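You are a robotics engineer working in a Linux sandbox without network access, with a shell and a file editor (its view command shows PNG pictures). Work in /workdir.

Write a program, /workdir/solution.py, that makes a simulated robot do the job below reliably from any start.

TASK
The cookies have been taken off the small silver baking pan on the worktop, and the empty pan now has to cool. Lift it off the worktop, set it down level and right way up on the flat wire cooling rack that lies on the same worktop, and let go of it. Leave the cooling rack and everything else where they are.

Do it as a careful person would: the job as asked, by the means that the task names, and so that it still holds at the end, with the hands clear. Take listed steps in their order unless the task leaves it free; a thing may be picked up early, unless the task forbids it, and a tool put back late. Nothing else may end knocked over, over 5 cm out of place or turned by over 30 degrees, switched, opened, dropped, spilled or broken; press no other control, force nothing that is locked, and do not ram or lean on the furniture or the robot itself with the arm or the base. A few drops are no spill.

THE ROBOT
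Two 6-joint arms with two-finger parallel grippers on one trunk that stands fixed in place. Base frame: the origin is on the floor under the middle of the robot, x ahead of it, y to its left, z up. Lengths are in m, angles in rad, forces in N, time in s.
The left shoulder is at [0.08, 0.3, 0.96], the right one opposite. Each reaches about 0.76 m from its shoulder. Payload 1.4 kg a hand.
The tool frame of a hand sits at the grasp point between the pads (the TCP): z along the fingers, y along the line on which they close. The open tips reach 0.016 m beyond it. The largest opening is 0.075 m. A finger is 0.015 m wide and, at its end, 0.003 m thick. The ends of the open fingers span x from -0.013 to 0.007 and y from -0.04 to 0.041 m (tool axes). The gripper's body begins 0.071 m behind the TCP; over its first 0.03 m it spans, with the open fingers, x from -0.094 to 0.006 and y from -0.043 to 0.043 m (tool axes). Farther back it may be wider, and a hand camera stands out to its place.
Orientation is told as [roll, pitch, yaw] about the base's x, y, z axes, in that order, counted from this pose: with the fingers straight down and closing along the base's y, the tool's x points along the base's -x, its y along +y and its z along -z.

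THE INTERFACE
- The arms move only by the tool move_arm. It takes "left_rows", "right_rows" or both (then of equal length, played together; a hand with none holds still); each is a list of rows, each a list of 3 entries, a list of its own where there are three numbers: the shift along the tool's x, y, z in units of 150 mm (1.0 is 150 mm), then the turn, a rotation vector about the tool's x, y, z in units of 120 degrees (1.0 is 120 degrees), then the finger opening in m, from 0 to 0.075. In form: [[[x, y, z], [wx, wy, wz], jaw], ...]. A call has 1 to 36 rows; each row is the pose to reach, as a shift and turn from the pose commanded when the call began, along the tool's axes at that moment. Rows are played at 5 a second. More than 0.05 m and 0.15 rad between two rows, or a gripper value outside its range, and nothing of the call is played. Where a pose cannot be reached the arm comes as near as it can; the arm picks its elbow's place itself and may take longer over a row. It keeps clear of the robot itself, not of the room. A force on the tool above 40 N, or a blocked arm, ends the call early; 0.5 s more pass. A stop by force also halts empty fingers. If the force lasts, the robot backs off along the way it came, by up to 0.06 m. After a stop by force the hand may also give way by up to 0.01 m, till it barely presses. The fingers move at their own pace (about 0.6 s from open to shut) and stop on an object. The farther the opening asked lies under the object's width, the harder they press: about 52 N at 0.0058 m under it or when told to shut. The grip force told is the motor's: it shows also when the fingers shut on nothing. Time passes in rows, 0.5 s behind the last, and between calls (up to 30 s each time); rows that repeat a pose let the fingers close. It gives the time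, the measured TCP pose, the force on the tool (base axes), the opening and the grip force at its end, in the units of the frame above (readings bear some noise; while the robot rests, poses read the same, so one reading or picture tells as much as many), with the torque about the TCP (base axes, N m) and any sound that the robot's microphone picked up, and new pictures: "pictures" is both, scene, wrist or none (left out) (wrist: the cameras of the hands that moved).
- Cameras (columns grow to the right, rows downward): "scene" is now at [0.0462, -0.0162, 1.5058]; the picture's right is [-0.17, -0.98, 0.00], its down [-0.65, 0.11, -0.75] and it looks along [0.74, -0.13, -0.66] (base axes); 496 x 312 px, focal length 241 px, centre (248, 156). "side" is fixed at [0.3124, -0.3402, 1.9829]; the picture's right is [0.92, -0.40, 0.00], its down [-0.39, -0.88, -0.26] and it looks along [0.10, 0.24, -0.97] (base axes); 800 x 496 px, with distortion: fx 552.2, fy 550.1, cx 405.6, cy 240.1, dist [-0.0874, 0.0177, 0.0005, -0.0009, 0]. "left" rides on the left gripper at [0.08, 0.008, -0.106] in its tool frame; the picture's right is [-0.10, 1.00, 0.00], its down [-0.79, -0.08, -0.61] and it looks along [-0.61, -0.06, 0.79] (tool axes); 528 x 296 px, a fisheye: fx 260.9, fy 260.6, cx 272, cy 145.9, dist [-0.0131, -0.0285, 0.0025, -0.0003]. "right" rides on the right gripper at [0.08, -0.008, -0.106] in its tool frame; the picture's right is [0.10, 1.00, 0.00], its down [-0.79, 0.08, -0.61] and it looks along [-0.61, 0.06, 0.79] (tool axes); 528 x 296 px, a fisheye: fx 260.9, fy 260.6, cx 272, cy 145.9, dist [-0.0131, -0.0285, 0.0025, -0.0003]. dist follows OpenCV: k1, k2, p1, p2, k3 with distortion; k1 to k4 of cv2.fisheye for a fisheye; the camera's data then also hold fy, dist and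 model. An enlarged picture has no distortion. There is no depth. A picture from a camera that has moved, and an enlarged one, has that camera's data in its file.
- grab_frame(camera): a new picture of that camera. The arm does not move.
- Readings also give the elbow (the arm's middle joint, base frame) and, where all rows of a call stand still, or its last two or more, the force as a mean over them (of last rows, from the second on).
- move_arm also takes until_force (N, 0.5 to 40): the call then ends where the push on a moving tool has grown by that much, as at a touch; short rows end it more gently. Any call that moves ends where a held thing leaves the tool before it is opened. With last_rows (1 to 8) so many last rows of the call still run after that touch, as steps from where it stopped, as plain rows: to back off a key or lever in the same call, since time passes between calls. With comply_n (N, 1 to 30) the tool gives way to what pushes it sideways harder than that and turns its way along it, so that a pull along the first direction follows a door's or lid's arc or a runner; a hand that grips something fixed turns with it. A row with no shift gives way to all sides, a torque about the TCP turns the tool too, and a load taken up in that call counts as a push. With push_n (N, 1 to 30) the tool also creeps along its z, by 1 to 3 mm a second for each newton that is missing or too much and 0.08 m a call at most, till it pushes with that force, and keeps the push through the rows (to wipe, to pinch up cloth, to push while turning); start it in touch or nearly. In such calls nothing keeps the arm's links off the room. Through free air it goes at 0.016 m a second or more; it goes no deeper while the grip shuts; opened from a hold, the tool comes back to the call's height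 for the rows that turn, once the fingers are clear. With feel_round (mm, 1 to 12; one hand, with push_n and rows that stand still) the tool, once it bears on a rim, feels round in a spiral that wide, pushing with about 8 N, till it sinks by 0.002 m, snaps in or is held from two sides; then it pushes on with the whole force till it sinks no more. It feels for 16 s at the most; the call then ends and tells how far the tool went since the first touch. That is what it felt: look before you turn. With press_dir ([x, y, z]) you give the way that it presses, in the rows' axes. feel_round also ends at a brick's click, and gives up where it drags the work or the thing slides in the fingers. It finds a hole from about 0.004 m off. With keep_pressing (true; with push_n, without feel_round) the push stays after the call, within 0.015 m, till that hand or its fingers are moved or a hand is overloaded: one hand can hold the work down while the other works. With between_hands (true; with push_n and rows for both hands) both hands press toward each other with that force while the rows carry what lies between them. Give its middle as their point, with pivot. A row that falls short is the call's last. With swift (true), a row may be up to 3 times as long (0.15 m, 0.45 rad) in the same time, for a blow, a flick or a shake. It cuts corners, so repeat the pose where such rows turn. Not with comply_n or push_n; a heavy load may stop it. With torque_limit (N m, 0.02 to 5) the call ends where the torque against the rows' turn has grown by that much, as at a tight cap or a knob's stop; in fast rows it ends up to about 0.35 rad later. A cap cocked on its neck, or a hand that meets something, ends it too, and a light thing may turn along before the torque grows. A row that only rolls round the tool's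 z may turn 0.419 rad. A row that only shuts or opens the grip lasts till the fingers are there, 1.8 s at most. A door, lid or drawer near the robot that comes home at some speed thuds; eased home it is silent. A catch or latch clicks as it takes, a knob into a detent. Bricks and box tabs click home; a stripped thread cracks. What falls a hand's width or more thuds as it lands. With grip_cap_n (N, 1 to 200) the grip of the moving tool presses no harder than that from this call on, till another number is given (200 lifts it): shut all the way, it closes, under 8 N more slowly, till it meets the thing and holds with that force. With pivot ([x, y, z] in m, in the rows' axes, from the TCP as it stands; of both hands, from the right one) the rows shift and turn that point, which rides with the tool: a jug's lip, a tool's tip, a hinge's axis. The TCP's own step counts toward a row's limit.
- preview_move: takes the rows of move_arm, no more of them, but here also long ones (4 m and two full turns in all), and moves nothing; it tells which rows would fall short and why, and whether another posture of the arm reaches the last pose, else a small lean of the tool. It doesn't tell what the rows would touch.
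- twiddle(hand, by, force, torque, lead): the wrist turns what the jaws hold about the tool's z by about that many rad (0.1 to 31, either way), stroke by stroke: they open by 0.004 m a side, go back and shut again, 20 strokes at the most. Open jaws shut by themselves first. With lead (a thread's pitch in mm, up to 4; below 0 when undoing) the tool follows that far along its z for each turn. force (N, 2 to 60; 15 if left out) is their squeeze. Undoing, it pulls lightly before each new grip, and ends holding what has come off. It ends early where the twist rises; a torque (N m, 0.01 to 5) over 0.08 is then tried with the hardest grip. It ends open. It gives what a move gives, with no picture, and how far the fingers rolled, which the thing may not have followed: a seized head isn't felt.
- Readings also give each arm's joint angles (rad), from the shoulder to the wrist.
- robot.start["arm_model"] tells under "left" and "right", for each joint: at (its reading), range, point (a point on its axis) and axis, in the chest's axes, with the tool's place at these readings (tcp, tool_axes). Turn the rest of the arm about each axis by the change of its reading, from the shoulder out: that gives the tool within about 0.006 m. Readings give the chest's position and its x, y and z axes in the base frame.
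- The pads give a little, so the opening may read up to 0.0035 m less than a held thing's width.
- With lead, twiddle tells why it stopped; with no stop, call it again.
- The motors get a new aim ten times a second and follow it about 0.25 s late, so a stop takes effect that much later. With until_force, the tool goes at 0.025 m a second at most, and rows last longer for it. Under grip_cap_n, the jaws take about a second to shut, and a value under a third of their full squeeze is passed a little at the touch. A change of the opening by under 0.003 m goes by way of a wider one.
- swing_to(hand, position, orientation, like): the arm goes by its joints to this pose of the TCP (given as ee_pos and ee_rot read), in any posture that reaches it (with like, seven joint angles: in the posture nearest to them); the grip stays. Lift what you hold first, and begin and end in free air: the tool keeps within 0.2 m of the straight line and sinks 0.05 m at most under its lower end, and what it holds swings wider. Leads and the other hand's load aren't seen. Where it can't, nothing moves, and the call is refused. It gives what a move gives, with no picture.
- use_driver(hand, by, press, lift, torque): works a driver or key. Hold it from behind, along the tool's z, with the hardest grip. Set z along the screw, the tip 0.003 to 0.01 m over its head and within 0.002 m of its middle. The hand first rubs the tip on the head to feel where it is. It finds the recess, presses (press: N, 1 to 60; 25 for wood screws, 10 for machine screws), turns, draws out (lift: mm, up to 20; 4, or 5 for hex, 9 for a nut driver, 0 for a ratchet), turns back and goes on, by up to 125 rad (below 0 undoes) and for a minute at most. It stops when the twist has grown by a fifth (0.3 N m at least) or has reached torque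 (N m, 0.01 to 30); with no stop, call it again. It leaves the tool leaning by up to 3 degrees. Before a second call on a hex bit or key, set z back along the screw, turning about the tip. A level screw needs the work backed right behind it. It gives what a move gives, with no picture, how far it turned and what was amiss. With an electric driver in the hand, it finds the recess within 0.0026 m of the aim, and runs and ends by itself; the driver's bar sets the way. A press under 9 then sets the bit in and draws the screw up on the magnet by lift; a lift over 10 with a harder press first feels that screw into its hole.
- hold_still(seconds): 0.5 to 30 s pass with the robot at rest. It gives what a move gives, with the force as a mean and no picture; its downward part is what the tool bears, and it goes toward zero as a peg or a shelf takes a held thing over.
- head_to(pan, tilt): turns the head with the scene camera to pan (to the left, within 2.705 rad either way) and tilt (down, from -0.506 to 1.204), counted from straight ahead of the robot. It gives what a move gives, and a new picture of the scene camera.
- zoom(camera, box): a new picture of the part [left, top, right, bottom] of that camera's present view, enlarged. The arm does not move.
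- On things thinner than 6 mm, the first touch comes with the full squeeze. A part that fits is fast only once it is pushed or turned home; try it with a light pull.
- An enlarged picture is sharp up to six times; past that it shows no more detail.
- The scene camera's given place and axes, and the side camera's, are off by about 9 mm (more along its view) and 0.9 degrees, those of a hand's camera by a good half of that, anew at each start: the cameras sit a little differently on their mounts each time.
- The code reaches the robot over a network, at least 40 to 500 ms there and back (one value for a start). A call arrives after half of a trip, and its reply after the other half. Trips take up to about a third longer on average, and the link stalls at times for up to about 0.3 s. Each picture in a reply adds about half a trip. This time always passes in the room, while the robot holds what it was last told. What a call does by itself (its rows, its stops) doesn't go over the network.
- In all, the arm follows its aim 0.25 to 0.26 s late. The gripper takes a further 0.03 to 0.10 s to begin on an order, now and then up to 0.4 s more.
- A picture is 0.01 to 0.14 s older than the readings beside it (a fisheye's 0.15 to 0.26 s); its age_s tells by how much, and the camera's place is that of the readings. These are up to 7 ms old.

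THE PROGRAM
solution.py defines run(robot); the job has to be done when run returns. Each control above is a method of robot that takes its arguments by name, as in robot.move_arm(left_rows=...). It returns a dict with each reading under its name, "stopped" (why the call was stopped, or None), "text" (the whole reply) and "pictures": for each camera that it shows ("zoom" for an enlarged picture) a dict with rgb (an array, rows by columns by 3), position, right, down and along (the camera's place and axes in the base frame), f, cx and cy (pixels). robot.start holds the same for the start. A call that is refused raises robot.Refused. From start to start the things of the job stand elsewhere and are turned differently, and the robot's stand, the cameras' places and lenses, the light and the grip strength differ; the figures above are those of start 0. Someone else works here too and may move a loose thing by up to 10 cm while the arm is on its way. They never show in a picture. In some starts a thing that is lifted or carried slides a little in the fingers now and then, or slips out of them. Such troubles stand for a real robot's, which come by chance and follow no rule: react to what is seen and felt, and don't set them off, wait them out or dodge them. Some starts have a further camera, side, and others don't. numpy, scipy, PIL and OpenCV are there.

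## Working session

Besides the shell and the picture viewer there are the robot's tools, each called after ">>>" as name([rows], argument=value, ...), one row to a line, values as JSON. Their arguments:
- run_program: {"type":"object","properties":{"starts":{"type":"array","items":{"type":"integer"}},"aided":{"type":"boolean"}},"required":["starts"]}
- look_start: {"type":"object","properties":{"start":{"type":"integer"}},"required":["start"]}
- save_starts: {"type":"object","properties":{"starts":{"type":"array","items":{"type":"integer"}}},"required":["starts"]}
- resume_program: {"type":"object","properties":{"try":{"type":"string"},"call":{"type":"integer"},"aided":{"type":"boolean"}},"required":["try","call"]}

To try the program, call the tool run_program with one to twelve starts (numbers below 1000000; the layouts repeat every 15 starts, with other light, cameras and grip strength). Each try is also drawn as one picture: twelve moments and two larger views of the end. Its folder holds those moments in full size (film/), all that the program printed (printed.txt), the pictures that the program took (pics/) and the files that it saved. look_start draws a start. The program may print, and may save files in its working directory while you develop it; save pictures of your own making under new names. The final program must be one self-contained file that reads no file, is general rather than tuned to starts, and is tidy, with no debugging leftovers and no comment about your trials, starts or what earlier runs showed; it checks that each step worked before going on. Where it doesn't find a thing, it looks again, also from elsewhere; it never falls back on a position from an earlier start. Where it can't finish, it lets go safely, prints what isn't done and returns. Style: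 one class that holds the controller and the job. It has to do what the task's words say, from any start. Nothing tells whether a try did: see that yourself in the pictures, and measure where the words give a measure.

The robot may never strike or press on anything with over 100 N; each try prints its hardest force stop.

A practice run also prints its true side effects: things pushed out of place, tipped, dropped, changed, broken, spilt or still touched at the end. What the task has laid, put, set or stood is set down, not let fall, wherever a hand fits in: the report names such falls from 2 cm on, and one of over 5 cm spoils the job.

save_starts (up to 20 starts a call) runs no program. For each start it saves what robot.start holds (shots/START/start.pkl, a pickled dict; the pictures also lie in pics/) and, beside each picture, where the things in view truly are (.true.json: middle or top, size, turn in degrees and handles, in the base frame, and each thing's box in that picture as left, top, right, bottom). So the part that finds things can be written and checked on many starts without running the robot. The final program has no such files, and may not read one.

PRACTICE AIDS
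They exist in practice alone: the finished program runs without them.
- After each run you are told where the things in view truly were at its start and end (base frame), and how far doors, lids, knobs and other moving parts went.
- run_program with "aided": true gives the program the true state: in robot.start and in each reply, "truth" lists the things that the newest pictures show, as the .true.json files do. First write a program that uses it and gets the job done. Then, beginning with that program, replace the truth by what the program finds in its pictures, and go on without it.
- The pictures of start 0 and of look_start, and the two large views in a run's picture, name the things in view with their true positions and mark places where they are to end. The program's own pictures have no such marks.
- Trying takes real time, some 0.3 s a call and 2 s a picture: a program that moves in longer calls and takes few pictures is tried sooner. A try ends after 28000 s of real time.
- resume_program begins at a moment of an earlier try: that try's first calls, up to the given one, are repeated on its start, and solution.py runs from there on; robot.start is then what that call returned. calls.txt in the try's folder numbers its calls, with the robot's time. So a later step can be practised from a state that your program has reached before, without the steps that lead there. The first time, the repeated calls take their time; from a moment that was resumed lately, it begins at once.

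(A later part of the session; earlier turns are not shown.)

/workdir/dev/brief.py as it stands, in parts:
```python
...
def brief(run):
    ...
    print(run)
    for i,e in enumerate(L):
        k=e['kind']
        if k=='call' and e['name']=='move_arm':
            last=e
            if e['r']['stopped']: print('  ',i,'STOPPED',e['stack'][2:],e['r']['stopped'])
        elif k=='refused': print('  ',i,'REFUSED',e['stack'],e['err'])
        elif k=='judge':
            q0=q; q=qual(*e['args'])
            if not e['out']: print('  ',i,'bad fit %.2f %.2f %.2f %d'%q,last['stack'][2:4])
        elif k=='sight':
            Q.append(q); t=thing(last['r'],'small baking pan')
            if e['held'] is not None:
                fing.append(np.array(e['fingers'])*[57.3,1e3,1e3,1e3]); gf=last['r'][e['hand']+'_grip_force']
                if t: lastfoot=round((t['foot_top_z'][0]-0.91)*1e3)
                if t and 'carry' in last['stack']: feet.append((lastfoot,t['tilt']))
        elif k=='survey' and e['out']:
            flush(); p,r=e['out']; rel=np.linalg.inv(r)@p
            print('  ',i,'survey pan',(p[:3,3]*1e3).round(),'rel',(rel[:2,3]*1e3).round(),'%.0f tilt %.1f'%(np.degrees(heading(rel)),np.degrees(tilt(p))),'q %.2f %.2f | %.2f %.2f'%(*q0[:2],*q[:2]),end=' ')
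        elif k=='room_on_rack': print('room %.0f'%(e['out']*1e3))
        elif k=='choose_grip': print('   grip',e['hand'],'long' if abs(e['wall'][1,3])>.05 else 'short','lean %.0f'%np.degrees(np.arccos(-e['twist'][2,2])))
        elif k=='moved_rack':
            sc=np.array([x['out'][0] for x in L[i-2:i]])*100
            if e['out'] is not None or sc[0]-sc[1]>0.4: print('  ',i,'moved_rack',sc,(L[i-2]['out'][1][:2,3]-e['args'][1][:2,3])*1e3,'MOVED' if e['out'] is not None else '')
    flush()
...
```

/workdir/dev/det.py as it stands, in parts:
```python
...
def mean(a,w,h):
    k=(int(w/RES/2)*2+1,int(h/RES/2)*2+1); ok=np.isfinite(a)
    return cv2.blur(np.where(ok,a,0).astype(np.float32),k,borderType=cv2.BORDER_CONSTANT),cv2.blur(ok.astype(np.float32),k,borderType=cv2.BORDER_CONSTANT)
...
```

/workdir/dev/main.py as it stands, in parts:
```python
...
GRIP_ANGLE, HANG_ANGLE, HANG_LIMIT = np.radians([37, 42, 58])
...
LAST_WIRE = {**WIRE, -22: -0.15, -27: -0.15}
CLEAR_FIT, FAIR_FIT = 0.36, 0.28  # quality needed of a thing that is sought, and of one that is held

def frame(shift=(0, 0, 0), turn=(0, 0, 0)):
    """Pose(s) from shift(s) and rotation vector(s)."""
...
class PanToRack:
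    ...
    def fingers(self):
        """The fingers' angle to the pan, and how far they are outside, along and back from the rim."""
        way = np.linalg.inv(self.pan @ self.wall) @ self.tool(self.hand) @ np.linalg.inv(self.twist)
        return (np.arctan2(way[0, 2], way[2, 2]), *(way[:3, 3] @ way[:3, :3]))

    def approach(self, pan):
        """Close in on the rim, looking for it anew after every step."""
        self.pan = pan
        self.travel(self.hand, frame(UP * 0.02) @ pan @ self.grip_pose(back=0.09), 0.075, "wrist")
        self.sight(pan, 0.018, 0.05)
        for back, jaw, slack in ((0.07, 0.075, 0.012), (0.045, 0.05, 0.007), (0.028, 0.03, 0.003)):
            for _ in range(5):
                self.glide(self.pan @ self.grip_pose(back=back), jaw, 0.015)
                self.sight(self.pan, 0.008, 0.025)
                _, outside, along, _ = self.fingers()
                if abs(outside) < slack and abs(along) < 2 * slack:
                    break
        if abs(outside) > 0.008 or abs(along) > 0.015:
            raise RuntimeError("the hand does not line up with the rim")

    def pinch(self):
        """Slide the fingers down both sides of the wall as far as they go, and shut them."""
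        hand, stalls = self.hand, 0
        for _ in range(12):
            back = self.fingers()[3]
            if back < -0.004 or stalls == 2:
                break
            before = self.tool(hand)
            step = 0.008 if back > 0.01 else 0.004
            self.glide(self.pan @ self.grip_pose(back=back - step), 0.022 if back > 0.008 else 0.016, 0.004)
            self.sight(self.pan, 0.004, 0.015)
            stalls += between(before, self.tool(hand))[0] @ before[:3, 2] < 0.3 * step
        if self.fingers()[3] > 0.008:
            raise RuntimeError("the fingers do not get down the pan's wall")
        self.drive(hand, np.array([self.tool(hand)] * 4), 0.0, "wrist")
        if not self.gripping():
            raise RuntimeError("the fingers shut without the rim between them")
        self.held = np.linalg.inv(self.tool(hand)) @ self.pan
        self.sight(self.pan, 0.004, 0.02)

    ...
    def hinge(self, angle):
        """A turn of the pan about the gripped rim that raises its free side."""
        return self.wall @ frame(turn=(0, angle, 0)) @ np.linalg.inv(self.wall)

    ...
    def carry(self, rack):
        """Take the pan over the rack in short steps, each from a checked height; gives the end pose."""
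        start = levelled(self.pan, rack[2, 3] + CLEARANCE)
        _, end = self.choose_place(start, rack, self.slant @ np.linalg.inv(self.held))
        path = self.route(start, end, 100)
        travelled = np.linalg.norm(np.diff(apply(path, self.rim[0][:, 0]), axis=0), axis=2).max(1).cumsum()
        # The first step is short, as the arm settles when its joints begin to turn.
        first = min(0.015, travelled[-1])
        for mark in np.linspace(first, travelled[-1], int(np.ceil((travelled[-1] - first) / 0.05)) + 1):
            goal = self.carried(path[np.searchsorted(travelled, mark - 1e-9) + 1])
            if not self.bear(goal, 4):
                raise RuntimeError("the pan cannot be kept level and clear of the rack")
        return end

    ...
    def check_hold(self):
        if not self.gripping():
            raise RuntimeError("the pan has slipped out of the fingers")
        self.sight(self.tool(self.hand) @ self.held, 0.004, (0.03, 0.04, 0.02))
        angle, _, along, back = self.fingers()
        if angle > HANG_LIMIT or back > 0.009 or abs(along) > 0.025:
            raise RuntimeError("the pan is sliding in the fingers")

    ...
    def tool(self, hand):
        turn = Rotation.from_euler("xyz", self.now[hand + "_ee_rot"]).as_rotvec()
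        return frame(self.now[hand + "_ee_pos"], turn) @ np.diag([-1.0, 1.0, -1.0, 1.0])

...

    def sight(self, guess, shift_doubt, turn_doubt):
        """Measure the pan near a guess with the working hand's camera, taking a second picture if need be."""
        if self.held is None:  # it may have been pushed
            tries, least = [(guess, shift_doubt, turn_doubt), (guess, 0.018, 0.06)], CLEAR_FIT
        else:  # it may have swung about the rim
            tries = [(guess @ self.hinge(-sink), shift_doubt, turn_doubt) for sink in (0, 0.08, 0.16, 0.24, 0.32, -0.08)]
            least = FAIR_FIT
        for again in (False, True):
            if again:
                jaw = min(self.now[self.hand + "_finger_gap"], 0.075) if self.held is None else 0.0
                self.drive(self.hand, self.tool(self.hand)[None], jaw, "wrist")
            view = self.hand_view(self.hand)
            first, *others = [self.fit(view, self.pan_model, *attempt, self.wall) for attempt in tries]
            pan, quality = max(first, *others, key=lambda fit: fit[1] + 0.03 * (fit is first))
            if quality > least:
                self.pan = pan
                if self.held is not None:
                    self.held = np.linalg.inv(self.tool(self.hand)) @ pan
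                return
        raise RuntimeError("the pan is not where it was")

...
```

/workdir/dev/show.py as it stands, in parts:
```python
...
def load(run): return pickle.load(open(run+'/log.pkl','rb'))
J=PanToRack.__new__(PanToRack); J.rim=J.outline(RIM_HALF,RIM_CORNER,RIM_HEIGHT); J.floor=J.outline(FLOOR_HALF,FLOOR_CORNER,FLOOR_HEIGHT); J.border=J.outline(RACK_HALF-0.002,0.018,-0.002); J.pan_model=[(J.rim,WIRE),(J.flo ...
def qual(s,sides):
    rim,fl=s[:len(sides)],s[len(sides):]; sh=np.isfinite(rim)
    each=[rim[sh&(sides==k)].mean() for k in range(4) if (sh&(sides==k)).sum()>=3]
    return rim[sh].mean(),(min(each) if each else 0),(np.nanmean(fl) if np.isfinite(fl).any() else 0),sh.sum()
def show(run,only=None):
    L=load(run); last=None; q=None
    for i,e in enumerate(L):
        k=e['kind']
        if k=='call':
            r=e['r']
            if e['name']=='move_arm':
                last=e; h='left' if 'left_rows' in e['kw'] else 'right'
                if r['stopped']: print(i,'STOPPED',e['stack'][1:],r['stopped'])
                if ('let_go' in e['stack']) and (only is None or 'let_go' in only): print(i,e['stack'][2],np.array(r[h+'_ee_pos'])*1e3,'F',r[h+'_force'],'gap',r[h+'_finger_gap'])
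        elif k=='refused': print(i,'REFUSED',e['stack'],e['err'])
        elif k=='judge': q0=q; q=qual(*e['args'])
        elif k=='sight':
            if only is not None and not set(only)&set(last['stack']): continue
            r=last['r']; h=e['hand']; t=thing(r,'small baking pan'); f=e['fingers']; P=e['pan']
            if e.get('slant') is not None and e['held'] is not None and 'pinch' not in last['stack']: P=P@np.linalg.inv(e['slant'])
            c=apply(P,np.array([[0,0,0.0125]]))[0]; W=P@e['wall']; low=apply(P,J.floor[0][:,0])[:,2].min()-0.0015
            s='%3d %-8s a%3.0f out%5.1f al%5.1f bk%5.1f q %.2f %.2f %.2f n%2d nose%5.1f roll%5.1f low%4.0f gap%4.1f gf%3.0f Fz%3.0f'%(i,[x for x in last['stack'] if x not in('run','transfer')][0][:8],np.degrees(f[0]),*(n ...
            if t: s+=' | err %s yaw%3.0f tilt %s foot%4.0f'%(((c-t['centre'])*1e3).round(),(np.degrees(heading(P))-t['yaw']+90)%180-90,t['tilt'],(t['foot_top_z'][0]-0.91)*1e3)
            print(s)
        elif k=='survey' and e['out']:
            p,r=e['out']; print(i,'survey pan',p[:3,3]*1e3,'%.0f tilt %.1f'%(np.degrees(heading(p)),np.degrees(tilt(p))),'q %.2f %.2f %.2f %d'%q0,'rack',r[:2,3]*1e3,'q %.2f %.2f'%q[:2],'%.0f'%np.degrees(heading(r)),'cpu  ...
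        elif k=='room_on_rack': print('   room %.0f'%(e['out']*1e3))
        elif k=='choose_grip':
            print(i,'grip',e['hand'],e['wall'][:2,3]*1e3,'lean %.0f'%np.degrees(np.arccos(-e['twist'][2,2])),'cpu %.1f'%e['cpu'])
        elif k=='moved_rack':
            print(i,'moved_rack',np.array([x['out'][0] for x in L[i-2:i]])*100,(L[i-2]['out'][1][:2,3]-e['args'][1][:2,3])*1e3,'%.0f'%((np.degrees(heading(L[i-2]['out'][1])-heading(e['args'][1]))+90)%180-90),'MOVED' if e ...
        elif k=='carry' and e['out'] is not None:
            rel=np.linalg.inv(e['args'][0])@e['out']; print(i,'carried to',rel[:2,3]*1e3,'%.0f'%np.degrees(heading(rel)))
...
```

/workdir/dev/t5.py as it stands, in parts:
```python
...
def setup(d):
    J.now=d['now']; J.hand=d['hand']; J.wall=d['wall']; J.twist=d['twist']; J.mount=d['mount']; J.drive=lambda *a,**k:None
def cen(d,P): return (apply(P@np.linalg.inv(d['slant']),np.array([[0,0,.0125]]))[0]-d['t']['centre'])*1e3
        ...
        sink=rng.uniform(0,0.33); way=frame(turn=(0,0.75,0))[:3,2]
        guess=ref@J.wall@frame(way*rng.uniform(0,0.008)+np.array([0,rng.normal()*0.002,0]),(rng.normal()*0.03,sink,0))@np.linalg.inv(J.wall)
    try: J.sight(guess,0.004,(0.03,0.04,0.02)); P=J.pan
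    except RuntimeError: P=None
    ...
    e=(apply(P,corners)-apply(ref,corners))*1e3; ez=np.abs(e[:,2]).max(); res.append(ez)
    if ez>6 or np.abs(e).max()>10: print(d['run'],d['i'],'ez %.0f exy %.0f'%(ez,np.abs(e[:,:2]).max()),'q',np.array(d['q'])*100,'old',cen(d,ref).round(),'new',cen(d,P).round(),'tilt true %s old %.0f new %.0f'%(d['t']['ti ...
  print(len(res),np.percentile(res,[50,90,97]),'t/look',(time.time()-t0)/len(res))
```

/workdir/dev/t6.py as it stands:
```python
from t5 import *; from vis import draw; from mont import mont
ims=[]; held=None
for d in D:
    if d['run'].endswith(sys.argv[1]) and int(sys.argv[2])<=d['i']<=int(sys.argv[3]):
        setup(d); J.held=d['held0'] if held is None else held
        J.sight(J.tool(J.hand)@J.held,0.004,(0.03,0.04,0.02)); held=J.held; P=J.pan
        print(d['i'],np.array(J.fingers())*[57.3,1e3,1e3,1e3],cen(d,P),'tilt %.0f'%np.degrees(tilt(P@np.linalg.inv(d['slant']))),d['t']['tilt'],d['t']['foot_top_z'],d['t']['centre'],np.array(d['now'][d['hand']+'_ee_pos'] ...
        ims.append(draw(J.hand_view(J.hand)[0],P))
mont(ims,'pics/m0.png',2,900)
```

View /workdir/pics/m0.png

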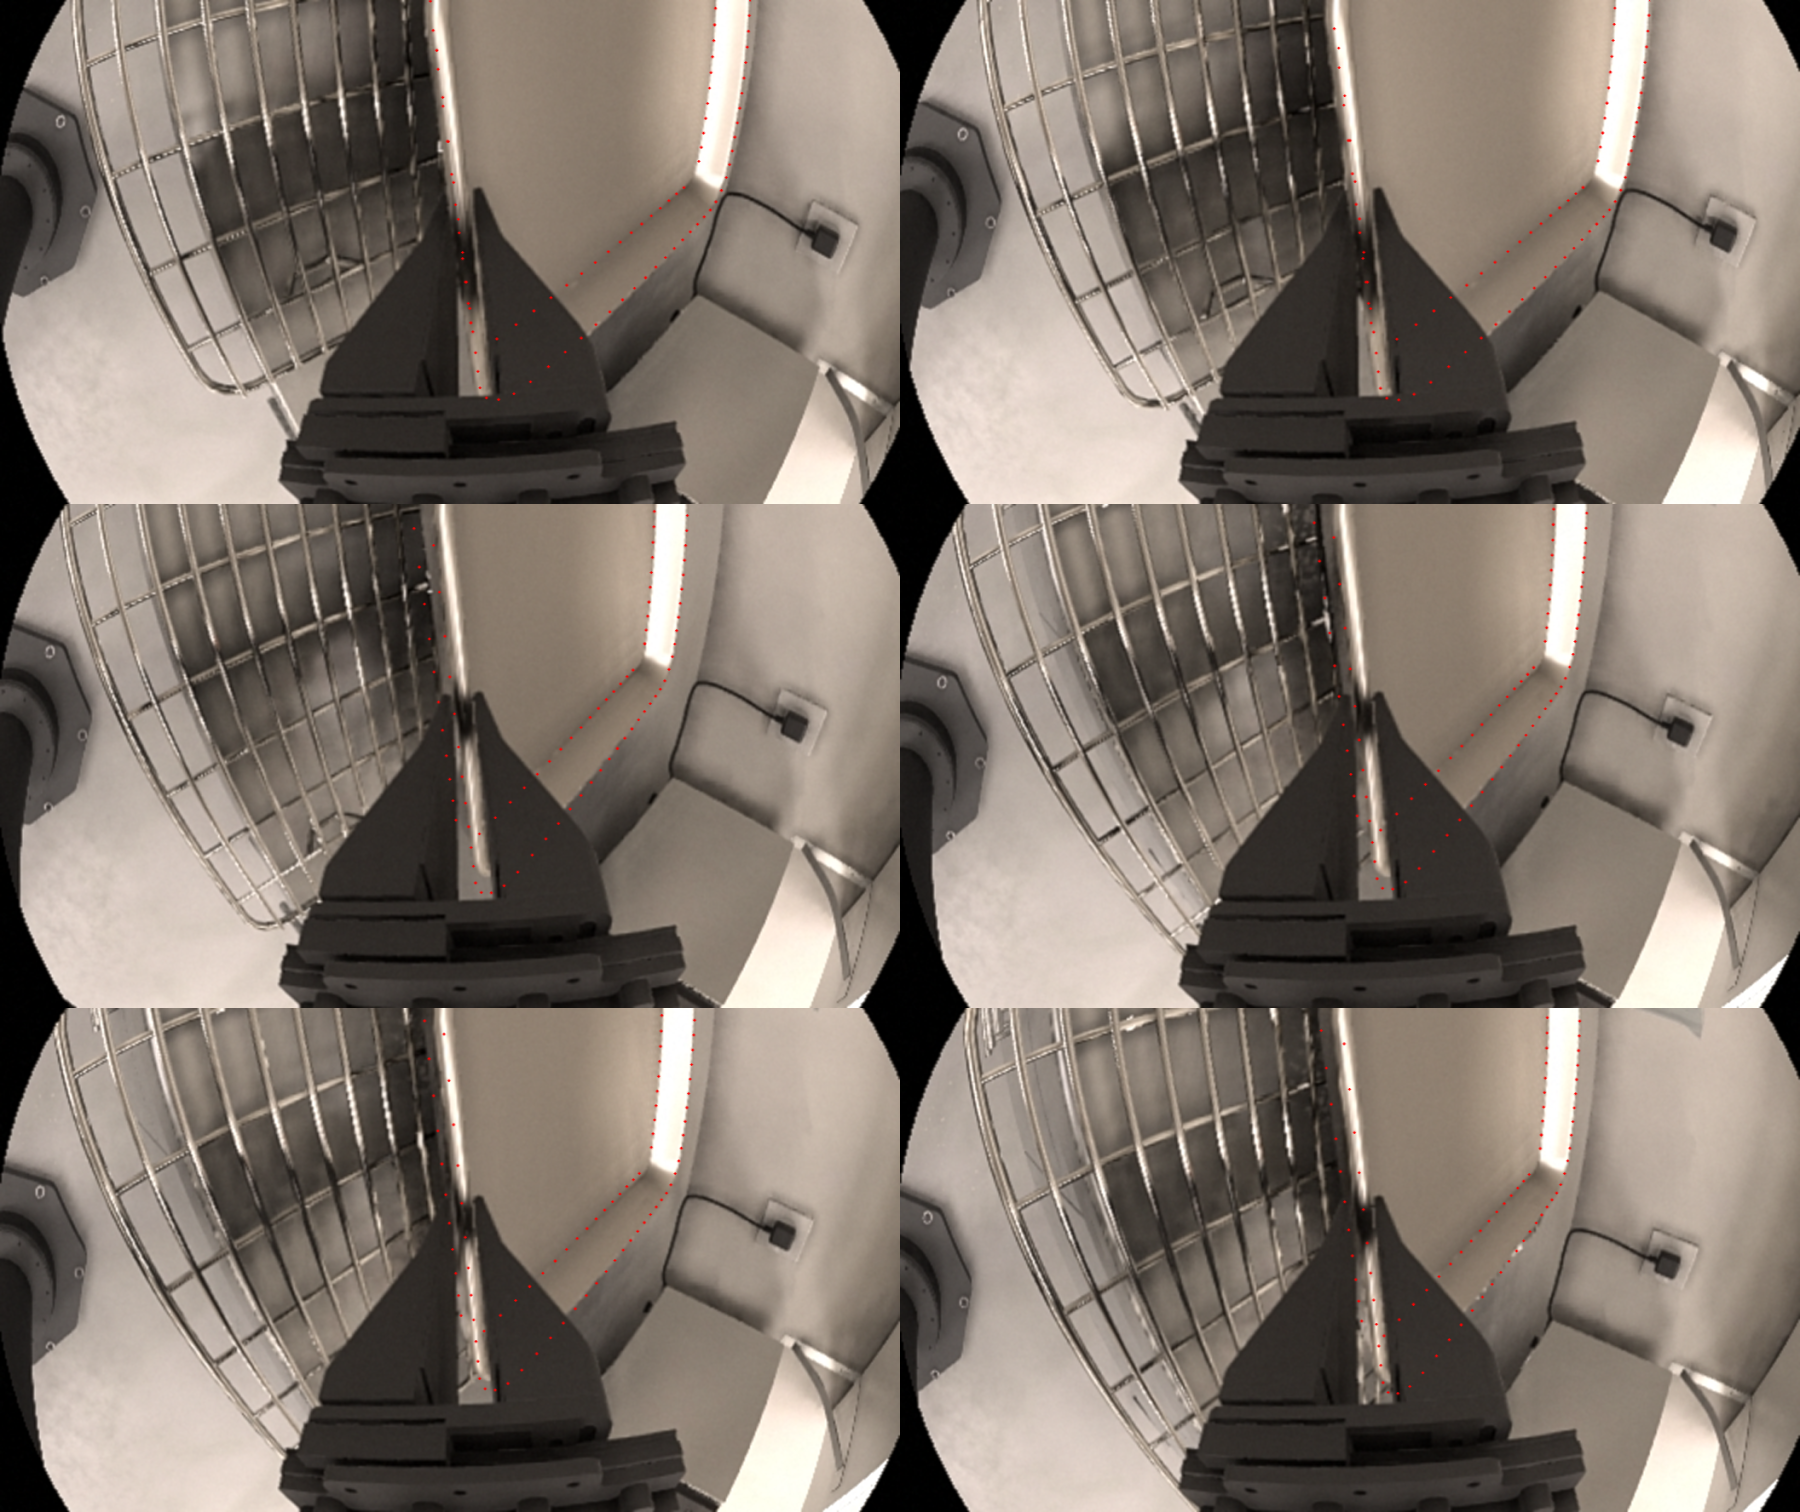

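```bash
cd /workdir; python3 - <<'E'
s=open('dev/main.py').read()
a=s.index('    def sight(self, guess'); b=s.index('        for again in (False, True):')
s=s[:a]+'''    def sight(self, shift_doubt=0.004, turn_doubt=0.015):
        """Measure the pan near its last place with the working hand's camera, taking a second picture if need be."""
        pivot = self.wall @ frame(turn=(0, HANG_ANGLE, 0))
        if self.held is None:  # it may have been pushed
            tries, least = [(self.pan, shift_doubt, turn_doubt), (self.pan, 0.018, 0.06)], CLEAR_FIT
        else:  # it may have slid down the fingers and swung about the rim
            tries = [(self.tool(self.hand) @ self.held @ self.hinge(-sink), *HELD_DOUBT) for sink in np.arange(-1, 5) * 0.08]
            tries, least = [tries.pop(1)] + tries, FAIR_FIT
'''+s[b:]
s=s.replace("*attempt, self.wall) for","*attempt, pivot) for")
s=s.replace("""[(self.tool(self.hand) @ self.held @ self.hinge(-sink), *HELD_DOUBT) for sink in np.arange(-1, 5) * 0.08]
            tries, least = [tries.pop(1)] + tries, FAIR_FIT""","""[(self.tool(self.hand) @ self.held @ self.hinge(-sink), *HELD_DOUBT)
                     for sink in (0, -0.08, 0.08, 0.16, 0.24, 0.32)]
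            least = FAIR_FIT""")
s=s.replace('''CLEAR_FIT, FAIR_FIT =''','''HELD_DOUBT = (0.002, 0.002, 0.007), (0.03, 0.04, 0.015)  # shift and turn: across the jaws, along the rim, along the fingers
CLEAR_FIT, FAIR_FIT =''')
s=s.replace("self.sight(self.tool(self.hand) @ self.held, 0.004, (0.03, 0.04, 0.02))","self.sight()")
s=s.replace("self.sight(pan, 0.018, 0.05)","self.sight(0.018, 0.05)").replace("self.sight(self.pan, 0.008, 0.025)","self.sight(0.008, 0.025)").replace("self.sight(self.pan, 0.004, 0.015)","self.sight()").replace("self.sight(self.pan, 0.004, 0.02)","self.sight()")
open('dev/main.py','w').write(s)
t=open('dev/t5.py').read()
t=t.replace("try: J.sight(guess,0.004,(0.03,0.04,0.02)); P=J.pan","J.held=np.linalg.inv(J.tool(J.hand))@guess\n    try: J.sight(); P=J.pan").replace("rng.uniform(0,0.008)","rng.uniform(0,0.012)").replace("ez>6 or np.abs(e).max()>10","ez>8 or np.abs(e).max()>10")
open('dev/t5.py','w').write(t)
t=open('dev/t6.py').read().replace("J.sight(J.tool(J.hand)@J.held,0.004,(0.03,0.04,0.02))","J.sight()"); open('dev/t6.py','w').write(t)
E
grep -n "self.sight" dev/main.py
cat > dev/t7.py <<'E'
# sequential tracking through every logged grip; drift of the centre error vs truth
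from t5 import *; import main
if len(sys.argv)>1: main.HELD_DOUBT=eval(sys.argv[1])
held=None; key=None; R=[]; rows=[]
def flush():
    if rows:
        a=np.array(rows); print(key[0][5:],'old drift',np.abs(a[:,:3]-a[0,:3]).max(0).round(),'new',np.abs(a[:,3:6]-a[0,:3]).max(0).round(),'bk %.0f..%.0f al %.0f..%.0f out %.0f..%.0f a %.0f'%(a[:,9].min(),a[:,9].max(),a[:,8].min(),a[:,8].max(),a[:,7].min(),a[:,7].max(),a[:,6].max()),'jit %.1f'%np.diff(a[:,9]).std()); R.append(np.r_[np.abs(a[:,:3]-a[0,:3]).mean(0),np.abs(a[:,3:6]-a[0,:3]).mean(0),np.diff(a[:,9]).std()]); rows.clear()
for d in D:
    k=(d['run'],d['slant'].tobytes())
    if k!=key: flush(); key=k; held=d['held0']
    setup(d); J.held=held
    try: J.sight()
    except RuntimeError: print('lost',d['run'],d['i']); continue
    held=J.held; rows.append(np.r_[cen(d,d['pan']),cen(d,J.pan),np.array(J.fingers())*[57.3,1e3,1e3,1e3]])
flush(); print(np.median(R,0), np.mean(R,0))
E
export OMP_NUM_THREADS=1 OPENBLAS_NUM_THREADS=1
python3 dev/t7.py > /tmp/a.txt 2>&1 & python3 dev/t5.py slide 1 > /tmp/b.txt 2>&1; wait; cat /tmp/a.txt; echo; tail -12 /tmp/b.txt; python3 dev/t6.py 013_start12 241 280
```

```text
181:        self.sight(0.018, 0.05)
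185:                self.sight(0.008, 0.025)
202:            self.sight()
210:        self.sight()
258:        self.sight()
011_start0 old drift [6. 4. 6.] new [5. 9. 9.] bk -11..-2 al -2..-0 out -0..1 a 44 jit 1.6
011_start0 old drift [2. 4. 2.] new [3. 3. 2.] bk -11..-3 al -1..1 out -1..1 a 48 jit 2.3
011_start0 old drift [6. 3. 4.] new [2. 6. 2.] bk -11..-4 al 1..4 out -2..1 a 44 jit 2.1
011_start0 old drift [4. 3. 3.] new [3. 3. 2.] bk -8..-1 al -0..1 out -2..0 a 45 jit 2.2
011_start1 old drift [ 6. 11.  6.] new [ 6. 12.  5.] bk -6..1 al -3..-0 out -0..2 a 42 jit 1.4
011_start9 old drift [12. 12. 10.] new [15.  6. 12.] bk -16..-7 al 2..4 out 1..3 a 45 jit 2.0
012_start0 old drift [6. 3. 4.] new [6. 7. 8.] bk -14..-5 al -0..2 out 0..1 a 42 jit 1.7
012_start0 old drift [3. 7. 7.] new [ 2.  6. 13.] bk -9..-2 al -2..-0 out -1..-1 a 47 jit 2.3
012_start2 old drift [3. 5. 5.] new [1. 4. 7.] bk -10..-6 al -7..-5 out -0..1 a 43 jit 1.8
012_start3 old drift [5. 5. 4.] new [7. 4. 5.] bk -6..4 al -1..1 out -1..1 a 44 jit 2.6
012_start3 old drift [2. 2. 9.] new [ 3.  3. 10.] bk -6..-3 al -2..0 out 0..2 a 42 jit 1.0
012_start4 old drift [2. 8. 9.] new [2. 8. 8.] bk -9..-5 al -1..0 out 0..1 a 41 jit 1.1
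012_start7 old drift [13.  6.  5.] new [14.  5.  6.] bk -10..-5 al 0..2 out 1..2 a 38 jit 2.0
012_start7 old drift [11.  7. 12.] new [ 6.  4. 12.] bk -6..3 al -2..0 out -0..1 a 40 jit 1.2
013_start10 old drift [4. 6. 8.] new [ 7.  5. 10.] bk -9..1 al -1..1 out -1..1 a 40 jit 1.8
013_start10 old drift [2. 5. 3.] new [4. 3. 3.] bk -9..-5 al -0..3 out -2..-0 a 42 jit 1.5
013_start11 old drift [8. 3. 8.] new [9. 2. 8.] bk -12..-5 al 1..2 out 1..4 a 43 jit 1.5
013_start12 old drift [ 9. 35.  3.] new [6. 4. 6.] bk -15..2 al -0..2 out -3..0 a 51 jit 3.4
013_start12 old drift [21. 30. 28.] new [9. 7. 8.] bk -10..5 al -1..1 out 0..2 a 51 jit 2.9
013_start12 old drift [ 2. 11.  1.] new [3. 9. 1.] bk -6..-1 al -3..-1 out 0..1 a 44 jit 1.6
013_start13 old drift [5. 2. 3.] new [4. 8. 5.] bk -16..-3 al -1..1 out 1..3 a 42 jit 2.4
013_start13 old drift [2. 5. 4.] new [4. 4. 4.] bk -10..0 al -2..-1 out -2..3 a 40 jit 1.7
013_start13 old drift [3. 2. 2.] new [3. 3. 2.] bk -6..-3 al 1..3 out -2..-1 a 43 jit 1.0
013_start14 old drift [4. 6. 3.] new [4. 5. 2.] bk -9..-5 al 1..3 out -2..1 a 42 jit 1.1
013_start6 old drift [15. 27. 16.] new [ 8. 11.  5.] bk -6..-3 al -1..0 out 1..2 a 65 jit 1.5
013_start6 old drift [2. 5. 2.] new [3. 6. 3.] bk -15..-7 al 1..2 out 1..2 a 42 jit 1.8
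[2.2 2.3 2.1 1.9 2.4 2.3 1.8] [2.8 3.1 2.6 2.3 2.7 2.7 1.8]

runs/012_start7 127 ez 10 exy 9 q [  57.3   42.1   30.5 1300. ] old [ 5. 18. 14.] new [-1. 18. 18.] tilt true 2 old 2 new 1 a 39
runs/012_start7 132 ez 10 exy 7 q [  56.7   47.3   29.2 1300. ] old [ 4. 19. 14.] new [-2. 20. 19.] tilt true 2 old 1 new 1 a 39
runs/012_start7 142 ez 9 exy 8 q [  53.1   32.4   31.7 1300. ] old [ 3. 20. 15.] new [-3. 20. 20.] tilt true 3 old 2 new 3 a 39
runs/012_start7 152 ez 11 exy 12 q [  54.6   27.2   34.5 1300. ] old [-0. 17. 17.] new [-8. 21. 22.] tilt true 0 old 1 new 2 a 40
runs/012_start7 167 ez 11 exy 7 q [  54.8   46.1   33.1 1300. ] old [-3. 20. 16.] new [-9. 18. 21.] tilt true 2 old 2 new 1 a 39
runs/013_start10 108 ez 9 exy 6 q [  55.2   35.4   33.8 1300. ] old [2. 8. 0.] new [-3.  6.  4.] tilt true 1 old 0 new 2 a 40
runs/013_start10 113 ez 18 exy 17 q [  53.8   32.6   32.6 1300. ] old [1. 6. 2.] new [-12.   5.  12.] tilt true 0 old 1 new 3 a 42
runs/013_start11 114 ez 9 exy 5 q [  50.2   43.6   33.7 1200. ] old [-2.  5. 17.] new [-7.  7. 21.] tilt true 2 old 1 new 2 a 44
runs/013_start12 97 ez 10 exy 6 q [  50.2   42.1   17.6 1300. ] old [-0.  2. -7.] new [-6.  1. -3.] tilt true 0 old 1 new 2 a 46
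runs/013_start12 128 ez 8 exy 5 q [  40.8   29.3   19.  1300. ] old [ 0.  1. -9.] new [-3. -2. -8.] tilt true 2 old 2 new 1 a 52
runs/013_start12 136 ez 12 exy 14 q [  41.6   31.9   17.7 1200. ] old [  9. -35.  -6.] new [ -2. -31.  -2.] tilt true 1 old 2 new 2 a 53
316 [ 3.2  7.7 11.4] t/look 0.4195700053927265
241 [40.1  1.9  0.3 -7.5] [-2.8  5.7 14.4] tilt 1 1 [0.945, 0.973] [0.607, 0.132, 0.959] [480.6 120.2 969.9]
250 [40.3  1.2  0.2 -8.3] [-2.9  8.  15.1] tilt 2 1 [0.946, 0.979] [0.603, 0.141, 0.962] [477.2 134.3 972.6]
258 [50.3  0.2  0.4 -3.1] [-12.6  10.4  20.5] tilt 6 5 [0.926, 0.979] [0.615, 0.165, 0.952] [477.4 167.9 988.8]
263 [49.6  0.1  1.   1.7] [-9.8 12.6 18.5] tilt 2 3 [0.927, 0.968] [0.612, 0.204, 0.947] [472.7 211.9 977. ]
276 [48.6  1.5  1.2  2.6] [-8.3 12.4 17.3] tilt 1 2 [0.927, 0.959] [0.61, 0.205, 0.943] [470.4 213.4 967.6]
280 [51.1  1.4  1.   0.1] [-12.2   9.1  18.1] tilt 1 0 [0.928, 0.953] [0.614, 0.223, 0.94] [473.  219.5 964.2]
```

```bash
cd /workdir; sed -i 's/HELD_DOUBT = (0.002, 0.002, 0.007)/HELD_DOUBT = (0.003, 0.0025, 0.0045)/; s/(travelled\[-1\] - first) \/ 0.05/(travelled[-1] - first) \/ 0.04/; s/if not self.bear(goal, 4):/if not self.bear(goal, 5):/' dev/main.py
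python3 - <<'E'
s=open('/workdir/dev/brief.py').read()
s=s.replace("""            q0=q; q=qual(*e['args'])
            if not e['out']: print('  ',i,'bad fit %.2f %.2f %.2f %d'%q,last['stack'][2:4])
""","""            js.append((e['out'],qual(*e['args']))); q0=q; q=js[-1][1]
""").replace("out=[];","js=[];").replace("""            Q.append(q); t=""","""            q=max(js,key=lambda x:x[0])[1] if js else q; js.clear(); Q.append(q); t=""").replace("            flush(); p,r=e['out']","            js.clear(); flush(); p,r=e['out']")
s=s.replace("if t: lastfoot=","if len(fing)>1 and fing[-1][0]-fing[-2][0]>4 and 'lift' not in last['stack']: print('  ',i,'SLIDE a %.0f -> %.0f'%(fing[-2][0],fing[-1][0]),'foot',t and t['foot_top_z'][0])\n                if t: lastfoot=")
open('/workdir/dev/brief.py','w').write(s)
s=open('/workdir/dev/show.py').read()
s=s.replace("elif k=='judge': q0=q; q=qual(*e['args'])","elif k=='judge': js.append((e['out'],qual(*e['args']))); q0=q; q=js[-1][1]").replace("L=load(run); last=None; q=None","L=load(run); last=None; q=None; js=[]").replace("            if only is not None and not set(only)","            q=max(js,key=lambda x:x[0])[1] if js else q; js.clear()\n            if only is not None and not set(only)").replace("            p,r=e['out']; print(i,'survey","            js.clear(); p,r=e['out']; print(i,'survey")
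open('/workdir/dev/show.py','w').write(s)
E
cat dev/main.py dev/wrap.py > solution.py
```

```text
(no output)
```

>>> run_program(starts=[6,12,16,20,23,24], aided=true)

```text
start 6: the program ran to its end; ended at 79 s after 52 calls; force stops 0; side effects: none; picture: runs/014_start6/film.png
truly, at the start (base frame, m): small baking pan middle [0.532, -0.114, 0.922], turned 163.0 degrees; cooling rack top [0.56, 0.214, 0.928], turned -2.0 degrees; dish cloth middle [0.602, 0.558, 0.911], its own corners [[0.433, 0.717, 0.911], [0.444, 0.412, 0.912], [0.752, 0.411, 0.911], [0.741, 0.715, 0.911]], 100% lying open; mini oven door middle [0.667, -0.401, 1.053], turned to -0.0 degrees (shut 0.0, open 88.0); cooling rack middle [0.56, 0.214, 0.919], turned -2.0 degrees; right supply cupboard cupboard door middle [0.465, -0.475, 0.515], turned to 0.0 degrees (shut 0.0, open 94.0)
truly, at the end (base frame, m): small baking pan middle [0.567, 0.212, 0.94], turned 180.0 degrees; cooling rack top [0.56, 0.214, 0.928], turned -2.0 degrees; dish cloth middle [0.602, 0.558, 0.911], its own corners [[0.433, 0.717, 0.911], [0.444, 0.412, 0.912], [0.752, 0.411, 0.911], [0.741, 0.715, 0.911]], 100% lying open; cooling rack middle [0.56, 0.214, 0.919], turned -2.0 degrees; mini oven door middle [0.667, -0.401, 1.053], turned to -0.0 degrees (shut 0.0, open 88.0); mini oven timer dial middle [0.653, -0.622, 1.004], turned to -0.0 degrees (shut 0.0, open 270.0); mini oven temperature dial middle [0.653, -0.622, 1.102], turned to -0.0 degrees (shut 0.0, open 270.0)
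truly, parts that move: mini oven door turns from 0 (shut) to 88 (open) degrees: -0 at the start, -0 to -0 on the way, -0 at the end; right supply cupboard cupboard door turns from 0 (shut) to 94 (open) degrees: 0 at the start, 0 to 0 on the way, 0 at the end; mini oven timer dial turns from 0 (shut) to 270 (open) degrees: -0 at the start, -0 to -0 on the way, -0 at the end; mini oven temperature dial turns from 0 (shut) to 270 (open) degrees: -0 at the start, -0 to -0 on the way, -0 at the end; left supply cupboard cupboard door turns from 0 (shut) to 94 (open) degrees: 0 at the start, 0 to 0 on the way, 0 at the end; top supply cupboard drawer slides from 0 (shut) to 475 (open) mm: 0 at the start, 0 to 0 on the way, 0 at the end; second supply cupboard drawer slides from 0 (shut) to 475 (open) mm: 0 at the start, 0 to 0 on the way, 0 at the end
Done: the pan lies level on the cooling rack and the hands are clear.

start 12: the program ran to its end; ended at 134 s after 73 calls; force stops 0; side effects: none; picture: runs/014_start12/film.png
truly, at the start (base frame, m): small baking pan middle [0.654, -0.121, 0.922], turned 18.0 degrees; cooling rack top [0.59, 0.196, 0.928], turned 0.0 degrees; cooling rack middle [0.59, 0.196, 0.919], turned 0.0 degrees; top supply cupboard drawer middle [0.663, 0.428, 0.787], slid to 0.0 (shut 0.0, open 0.475); dish cloth middle [0.602, 0.558, 0.911], its own corners [[0.433, 0.717, 0.911], [0.444, 0.412, 0.912], [0.752, 0.411, 0.911], [0.741, 0.715, 0.911]], 100% lying open; mini oven door middle [0.667, -0.401, 1.053], turned to -0.0 degrees (shut 0.0, open 88.0); right supply cupboard cupboard door middle [0.465, -0.475, 0.515], turned to 0.0 degrees (shut 0.0, open 94.0); second supply cupboard drawer middle [0.663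, 0.428, 0.641], slid to 0.0 (shut 0.0, open 0.475)
truly, at the end (base frame, m): small baking pan middle [0.593, 0.199, 0.94], turned 3.0 degrees; cooling rack top [0.59, 0.196, 0.928], turned 0.0 degrees; dish cloth middle [0.602, 0.558, 0.911], its own corners [[0.433, 0.717, 0.911], [0.444, 0.412, 0.912], [0.752, 0.411, 0.911], [0.741, 0.715, 0.911]], 100% lying open; mini oven door middle [0.667, -0.401, 1.053], turned to -0.0 degrees (shut 0.0, open 88.0); mini oven temperature dial middle [0.653, -0.622, 1.102], turned to -0.0 degrees (shut 0.0, open 270.0); cooling rack middle [0.59, 0.196, 0.919], turned 0.0 degrees; mini oven timer dial middle [0.653, -0.622, 1.004], turned to -0.0 degrees (shut 0.0, open 270.0)
truly, parts that move: top supply cupboard drawer slides from 0 (shut) to 475 (open) mm: 0 at the start, 0 to 0 on the way, 0 at the end; mini oven door turns from 0 (shut) to 88 (open) degrees: -0 at the start, -0 to -0 on the way, -0 at the end; right supply cupboard cupboard door turns from 0 (shut) to 94 (open) degrees: 0 at the start, 0 to 0 on the way, 0 at the end; second supply cupboard drawer slides from 0 (shut) to 475 (open) mm: 0 at the start, 0 to 0 on the way, 0 at the end; mini oven timer dial turns from 0 (shut) to 270 (open) degrees: -0 at the start, -0 to -0 on the way, -0 at the end; mini oven temperature dial turns from 0 (shut) to 270 (open) degrees: -0 at the start, -0 to -0 on the way, -0 at the end; left supply cupboard cupboard door turns from 0 (shut) to 94 (open) degrees: 0 at the start, 0 to 0 on the way, 0 at the end
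Starting afresh: the pan is not where it was.
Done: the pan lies level on the cooling rack and the hands are clear.

start 16: the program ran to its end; ended at 91 s after 59 calls; force stops 0; side effects: none; picture: runs/014_start16/film.png
truly, at the start (base frame, m): small baking pan middle [0.528, -0.103, 0.922], turned -85.0 degrees; cooling rack top [0.619, 0.18, 0.928], turned 0.0 degrees; cooling rack middle [0.619, 0.18, 0.919], turned 0.0 degrees; dish cloth middle [0.602, 0.508, 0.911], its own corners [[0.433, 0.667, 0.911], [0.444, 0.362, 0.912], [0.752, 0.361, 0.911], [0.741, 0.665, 0.911]], 100% lying open; top supply cupboard drawer middle [0.663, 0.378, 0.787], slid to 0.0 (shut 0.0, open 0.475); mini oven door middle [0.667, -0.451, 1.053], turned to -0.0 degrees (shut 0.0, open 88.0); second supply cupboard drawer middle [0.663, 0.378, 0.641], slid to 0.0 (shut 0.0, open 0.475); left supply cupboard cupboard door middle [0.465, -0.118, 0.515], turned to 0.0 degrees (shut 0.0, open 94.0)
truly, at the end (base frame, m): small baking pan middle [0.616, 0.165, 0.94], turned -7.0 degrees; cooling rack top [0.619, 0.18, 0.928], turned 0.0 degrees; dish cloth middle [0.602, 0.508, 0.911], its own corners [[0.433, 0.667, 0.911], [0.444, 0.362, 0.912], [0.752, 0.361, 0.911], [0.741, 0.665, 0.911]], 100% lying open; mini oven door middle [0.667, -0.451, 1.053], turned to -0.0 degrees (shut 0.0, open 88.0)
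truly, parts that move: top supply cupboard drawer slides from 0 (shut) to 475 (open) mm: 0 at the start, 0 to 0 on the way, 0 at the end; mini oven door turns from 0 (shut) to 88 (open) degrees: -0 at the start, -0 to -0 on the way, -0 at the end; second supply cupboard drawer slides from 0 (shut) to 475 (open) mm: 0 at the start, 0 to 0 on the way, 0 at the end; left supply cupboard cupboard door turns from 0 (shut) to 94 (open) degrees: 0 at the start, 0 to 0 on the way, 0 at the end
Done: the pan lies level on the cooling rack and the hands are clear.

start 20: the program ran to its end; ended at 100 s after 55 calls; force stops 0; side effects: none; picture: runs/014_start20/film.png
truly, at the start (base frame, m): small baking pan middle [0.53, -0.298, 0.922], turned 89.0 degrees; cooling rack top [0.591, 0.107, 0.928], turned -90.0 degrees; cooling rack middle [0.591, 0.107, 0.919], turned -90.0 degrees; dish cloth middle [0.602, 0.508, 0.911], its own corners [[0.433, 0.667, 0.911], [0.444, 0.362, 0.912], [0.752, 0.361, 0.911], [0.741, 0.665, 0.911]], 100% lying open; top supply cupboard drawer middle [0.663, 0.378, 0.787], slid to 0.0 (shut 0.0, open 0.475); mini oven door middle [0.667, -0.451, 1.053], turned to -0.0 degrees (shut 0.0, open 88.0); second supply cupboard drawer middle [0.663, 0.378, 0.641], slid to 0.0 (shut 0.0, open 0.475); left supply cupboard cupboard door middle [0.465, -0.118, 0.515], turned to 0.0 degrees (shut 0.0, open 94.0)
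truly, at the end (base frame, m): small baking pan middle [0.597, 0.073, 0.94], turned 94.0 degrees; cooling rack top [0.591, 0.107, 0.928], turned -90.0 degrees; dish cloth middle [0.602, 0.508, 0.911], its own corners [[0.433, 0.667, 0.911], [0.444, 0.362, 0.912], [0.752, 0.361, 0.911], [0.741, 0.665, 0.911]], 100% lying open; mini oven door middle [0.667, -0.451, 1.053], turned to -0.0 degrees (shut 0.0, open 88.0)
truly, parts that move: top supply cupboard drawer slides from 0 (shut) to 475 (open) mm: 0 at the start, 0 to 0 on the way, 0 at the end; mini oven door turns from 0 (shut) to 88 (open) degrees: -0 at the start, -0 to -0 on the way, -0 at the end; second supply cupboard drawer slides from 0 (shut) to 475 (open) mm: 0 at the start, 0 to 0 on the way, 0 at the end; left supply cupboard cupboard door turns from 0 (shut) to 94 (open) degrees: 0 at the start, 0 to 0 on the way, 0 at the end; mini oven timer dial turns from 0 (shut) to 270 (open) degrees: -0 at the start, -0 to -0 on the way, -0 at the end; mini oven temperature dial turns from 0 (shut) to 270 (open) degrees: -0 at the start, -0 to -0 on the way, -0 at the end
Done: the pan lies level on the cooling rack and the hands are clear.

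start 23: the program ran to its end; ended at 224 s after 129 calls; force stops 0; side effects: none; picture: runs/014_start23/film.png
truly, at the start (base frame, m): small baking pan middle [0.565, -0.095, 0.922], turned 82.0 degrees; cooling rack top [0.59, 0.238, 0.928], turned 0.0 degrees; cooling rack middle [0.59, 0.238, 0.919], turned 0.0 degrees; mini oven door middle [0.667, -0.351, 1.053], turned to -0.0 degrees (shut 0.0, open 88.0); top supply cupboard drawer middle [0.663, 0.478, 0.787], slid to 0.0 (shut 0.0, open 0.475); right supply cupboard cupboard door middle [0.465, -0.425, 0.515], turned to 0.0 degrees (shut 0.0, open 94.0); dish cloth middle [0.602, 0.608, 0.911], its own corners [[0.433, 0.767, 0.911], [0.444, 0.462, 0.912], [0.752, 0.461, 0.911], [0.741, 0.765, 0.911]], 100% lying open
truly, at the end (base frame, m): small baking pan middle [0.601, 0.234, 0.94], turned -178.0 degrees; cooling rack top [0.59, 0.238, 0.928], turned 0.0 degrees; dish cloth middle [0.602, 0.608, 0.911], its own corners [[0.433, 0.767, 0.911], [0.444, 0.462, 0.912], [0.752, 0.461, 0.911], [0.741, 0.765, 0.911]], 100% lying open; cooling rack middle [0.59, 0.238, 0.919], turned 0.0 degrees; mini oven timer dial middle [0.653, -0.572, 1.004], turned to -0.0 degrees (shut 0.0, open 270.0); mini oven door middle [0.667, -0.351, 1.053], turned to -0.0 degrees (shut 0.0, open 88.0); mini oven temperature dial middle [0.653, -0.572, 1.102], turned to -0.0 degrees (shut 0.0, open 270.0)
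truly, parts that move: mini oven door turns from 0 (shut) to 88 (open) degrees: -0 at the start, -0 to -0 on the way, -0 at the end; top supply cupboard drawer slides from 0 (shut) to 475 (open) mm: 0 at the start, 0 to 0 on the way, 0 at the end; right supply cupboard cupboard door turns from 0 (shut) to 94 (open) degrees: 0 at the start, 0 to 0 on the way, 0 at the end; mini oven timer dial turns from 0 (shut) to 270 (open) degrees: -0 at the start, -0 to -0 on the way, -0 at the end; mini oven temperature dial turns from 0 (shut) to 270 (open) degrees: -0 at the start, -0 to -0 on the way, -0 at the end; left supply cupboard cupboard door turns from 0 (shut) to 94 (open) degrees: 0 at the start, 0 to 0 on the way, 0 at the end; second supply cupboard drawer slides from 0 (shut) to 475 (open) mm: 0 at the start, 0 to 0 on the way, 0 at the end
Starting afresh: the pan is sliding in the fingers.
Done: the pan lies level on the cooling rack and the hands are clear.

start 24: the program ran to its end; ended at 94 s after 54 calls; force stops 0; side effects: none; picture: runs/014_start24/film.png
truly, at the start (base frame, m): small baking pan middle [0.53, -0.221, 0.922], turned -92.0 degrees; cooling rack top [0.555, 0.184, 0.928], turned 90.0 degrees; cooling rack middle [0.555, 0.184, 0.919], turned 90.0 degrees; top supply cupboard drawer middle [0.663, 0.428, 0.787], slid to 0.0 (shut 0.0, open 0.475); dish cloth middle [0.602, 0.558, 0.911], its own corners [[0.433, 0.717, 0.911], [0.444, 0.412, 0.912], [0.752, 0.411, 0.911], [0.741, 0.715, 0.911]], 100% lying open; mini oven door middle [0.667, -0.401, 1.053], turned to -0.0 degrees (shut 0.0, open 88.0); right supply cupboard cupboard door middle [0.465, -0.475, 0.515], turned to 0.0 degrees (shut 0.0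, open 94.0); second supply cupboard drawer middle [0.663, 0.428, 0.641], slid to 0.0 (shut 0.0, open 0.475)
truly, at the end (base frame, m): small baking pan middle [0.57, 0.187, 0.94], turned -83.0 degrees; cooling rack top [0.555, 0.184, 0.928], turned 90.0 degrees; dish cloth middle [0.602, 0.558, 0.911], its own corners [[0.433, 0.717, 0.911], [0.444, 0.412, 0.912], [0.752, 0.411, 0.911], [0.741, 0.715, 0.911]], 100% lying open; cooling rack middle [0.555, 0.184, 0.919], turned 90.0 degrees; mini oven door middle [0.667, -0.401, 1.053], turned to -0.0 degrees (shut 0.0, open 88.0); mini oven timer dial middle [0.653, -0.622, 1.004], turned to -0.0 degrees (shut 0.0, open 270.0); mini oven temperature dial middle [0.653, -0.622, 1.102], turned to -0.0 degrees (shut 0.0, open 270.0)
truly, parts that move: top supply cupboard drawer slides from 0 (shut) to 475 (open) mm: 0 at the start, 0 to 0 on the way, 0 at the end; mini oven door turns from 0 (shut) to 88 (open) degrees: -0 at the start, -0 to -0 on the way, -0 at the end; right supply cupboard cupboard door turns from 0 (shut) to 94 (open) degrees: 0 at the start, 0 to 0 on the way, 0 at the end; second supply cupboard drawer slides from 0 (shut) to 475 (open) mm: 0 at the start, 0 to 0 on the way, 0 at the end; mini oven timer dial turns from 0 (shut) to 270 (open) degrees: -0 at the start, -0 to -0 on the way, -0 at the end; mini oven temperature dial turns from 0 (shut) to 270 (open) degrees: -0 at the start, -0 to -0 on the way, -0 at the end; left supply cupboard cupboard door turns from 0 (shut) to 94 (open) degrees: 0 at the start, 0 to 0 on the way, 0 at the end
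Done: the pan lies level on the cooling rack and the hands are clear.
```

```bash
cd /workdir; python3 dev/brief.py 014
```

```text
runs/014_start12
   19 survey pan [ 664. -119.  907.] rel [  67. -317.] 18 tilt 0.4 q 0.60 0.53 | 0.57 0.51 room -312
   grip right short lean 23
   wrist q min 0.37 0.23 0.14
   96 survey pan [ 661. -120.  907.] rel [  65. -318.] 18 tilt 0.3 q 0.59 0.52 | 0.58 0.53 room -312
   grip right short lean 23
   wrist q min 0.36 0.20 0.12 | held a 37..42 bk -8..-2 al 2 gf 54 looks 16 | carry foot 39..43 tilt<=2; last foot 23
   449 survey pan [598. 201. 924.] rel [6. 4.] 3 tilt 0.9 q 0.56 0.51 | 0.60 0.53 room 24
runs/014_start16
   19 survey pan [536. -93. 891.] rel [ -80. -282.] 95 tilt 1.3 q 0.65 0.61 | 0.52 0.47 room -286
   grip left short lean 15
   wrist q min 0.41 0.23 0.24 | held a 37..41 bk -6..-1 al 3 gf 59 looks 19 | carry foot 34..49 tilt<=2; last foot 30
   410 survey pan [624. 176. 909.] rel [  9. -14.] 173 tilt 0.6 q 0.57 0.52 | 0.51 0.44 room 7
runs/014_start20
   19 survey pan [ 539. -291.  906.] rel [-403.   60.] -1 tilt 1.0 q 0.63 0.51 | 0.59 0.53 room -332
   grip right long lean 15
   wrist q min 0.46 0.33 0.23 | held a 37..39 bk -14..-7 al 6 gf 50 looks 19 | carry foot 36..41 tilt<=3; last foot 24
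   405 survey pan [614.  79. 923.] rel [-33.  -8.] 5 tilt 2.0 q 0.53 0.43 | 0.59 0.52 room 16
runs/014_start23
   19 survey pan [555. -82. 906.] rel [ -25. -333.] 83 tilt 1.2 q 0.61 0.44 | 0.54 0.46 room -339
   grip left long lean 0
   160 SLIDE a 45 -> 65 foot 0.905
   wrist q min 0.56 0.40 0.31 | held a 37..65 bk -5..-3 al 3 gf 60 looks 6 | carry foot -5..-5 tilt<=17; last foot -5
   188 survey pan [561. -70. 905.] rel [ -20. -321.] 82 tilt 1.3 q 0.61 0.44 | 0.53 0.42 room -328
   grip left long lean 0
   wrist q min 0.51 0.32 0.27 | held a 38..43 bk -11..-3 al 2 gf 60 looks 18 | carry foot 36..46 tilt<=3; last foot 32
   549 survey pan [584. 259. 921.] rel [5. 7.] 135 tilt 0.5 q 0.58 0.43 | 0.50 0.39 room -25
   grip left short lean 7
   wrist q min 0.38 0.34 0.25 | held a 38..41 bk -7..-5 al 3 gf 59 looks 13 | carry foot 27..35 tilt<=4; last foot 29
   851 survey pan [591. 248. 924.] rel [13. -3.] 2 tilt 0.9 q 0.56 0.50 | 0.51 0.44 room 26
runs/014_start24
   19 survey pan [ 525. -221.  894.] rel [-405.   24.] -2 tilt 1.0 q 0.63 0.52 | 0.53 0.44 room -335
   grip right long lean 23
   wrist q min 0.45 0.34 0.26 | held a 37..45 bk -10..-6 al 5 gf 52 looks 17 | carry foot 25..34 tilt<=4; last foot 17
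   367 survey pan [566. 190. 906.] rel [  6. -16.] 7 tilt 0.5 q 0.58 0.51 | 0.54 0.50 room 5
runs/014_start6
   18 survey pan [ 528. -112.  913.] rel [ -17. -329.] 164 tilt 0.3 q 0.60 0.43 | 0.48 0.43 room -321
   grip left short lean 0
   wrist q min 0.48 0.31 0.27 | held a 37..43 bk -10..-7 al 3 gf 56 looks 16 | carry foot 38..45 tilt<=2; last foot 34
   355 survey pan [563. 215. 932.] rel [ 9. -1.] 2 tilt 0.5 q 0.58 0.52 | 0.50 0.45 room 28
```

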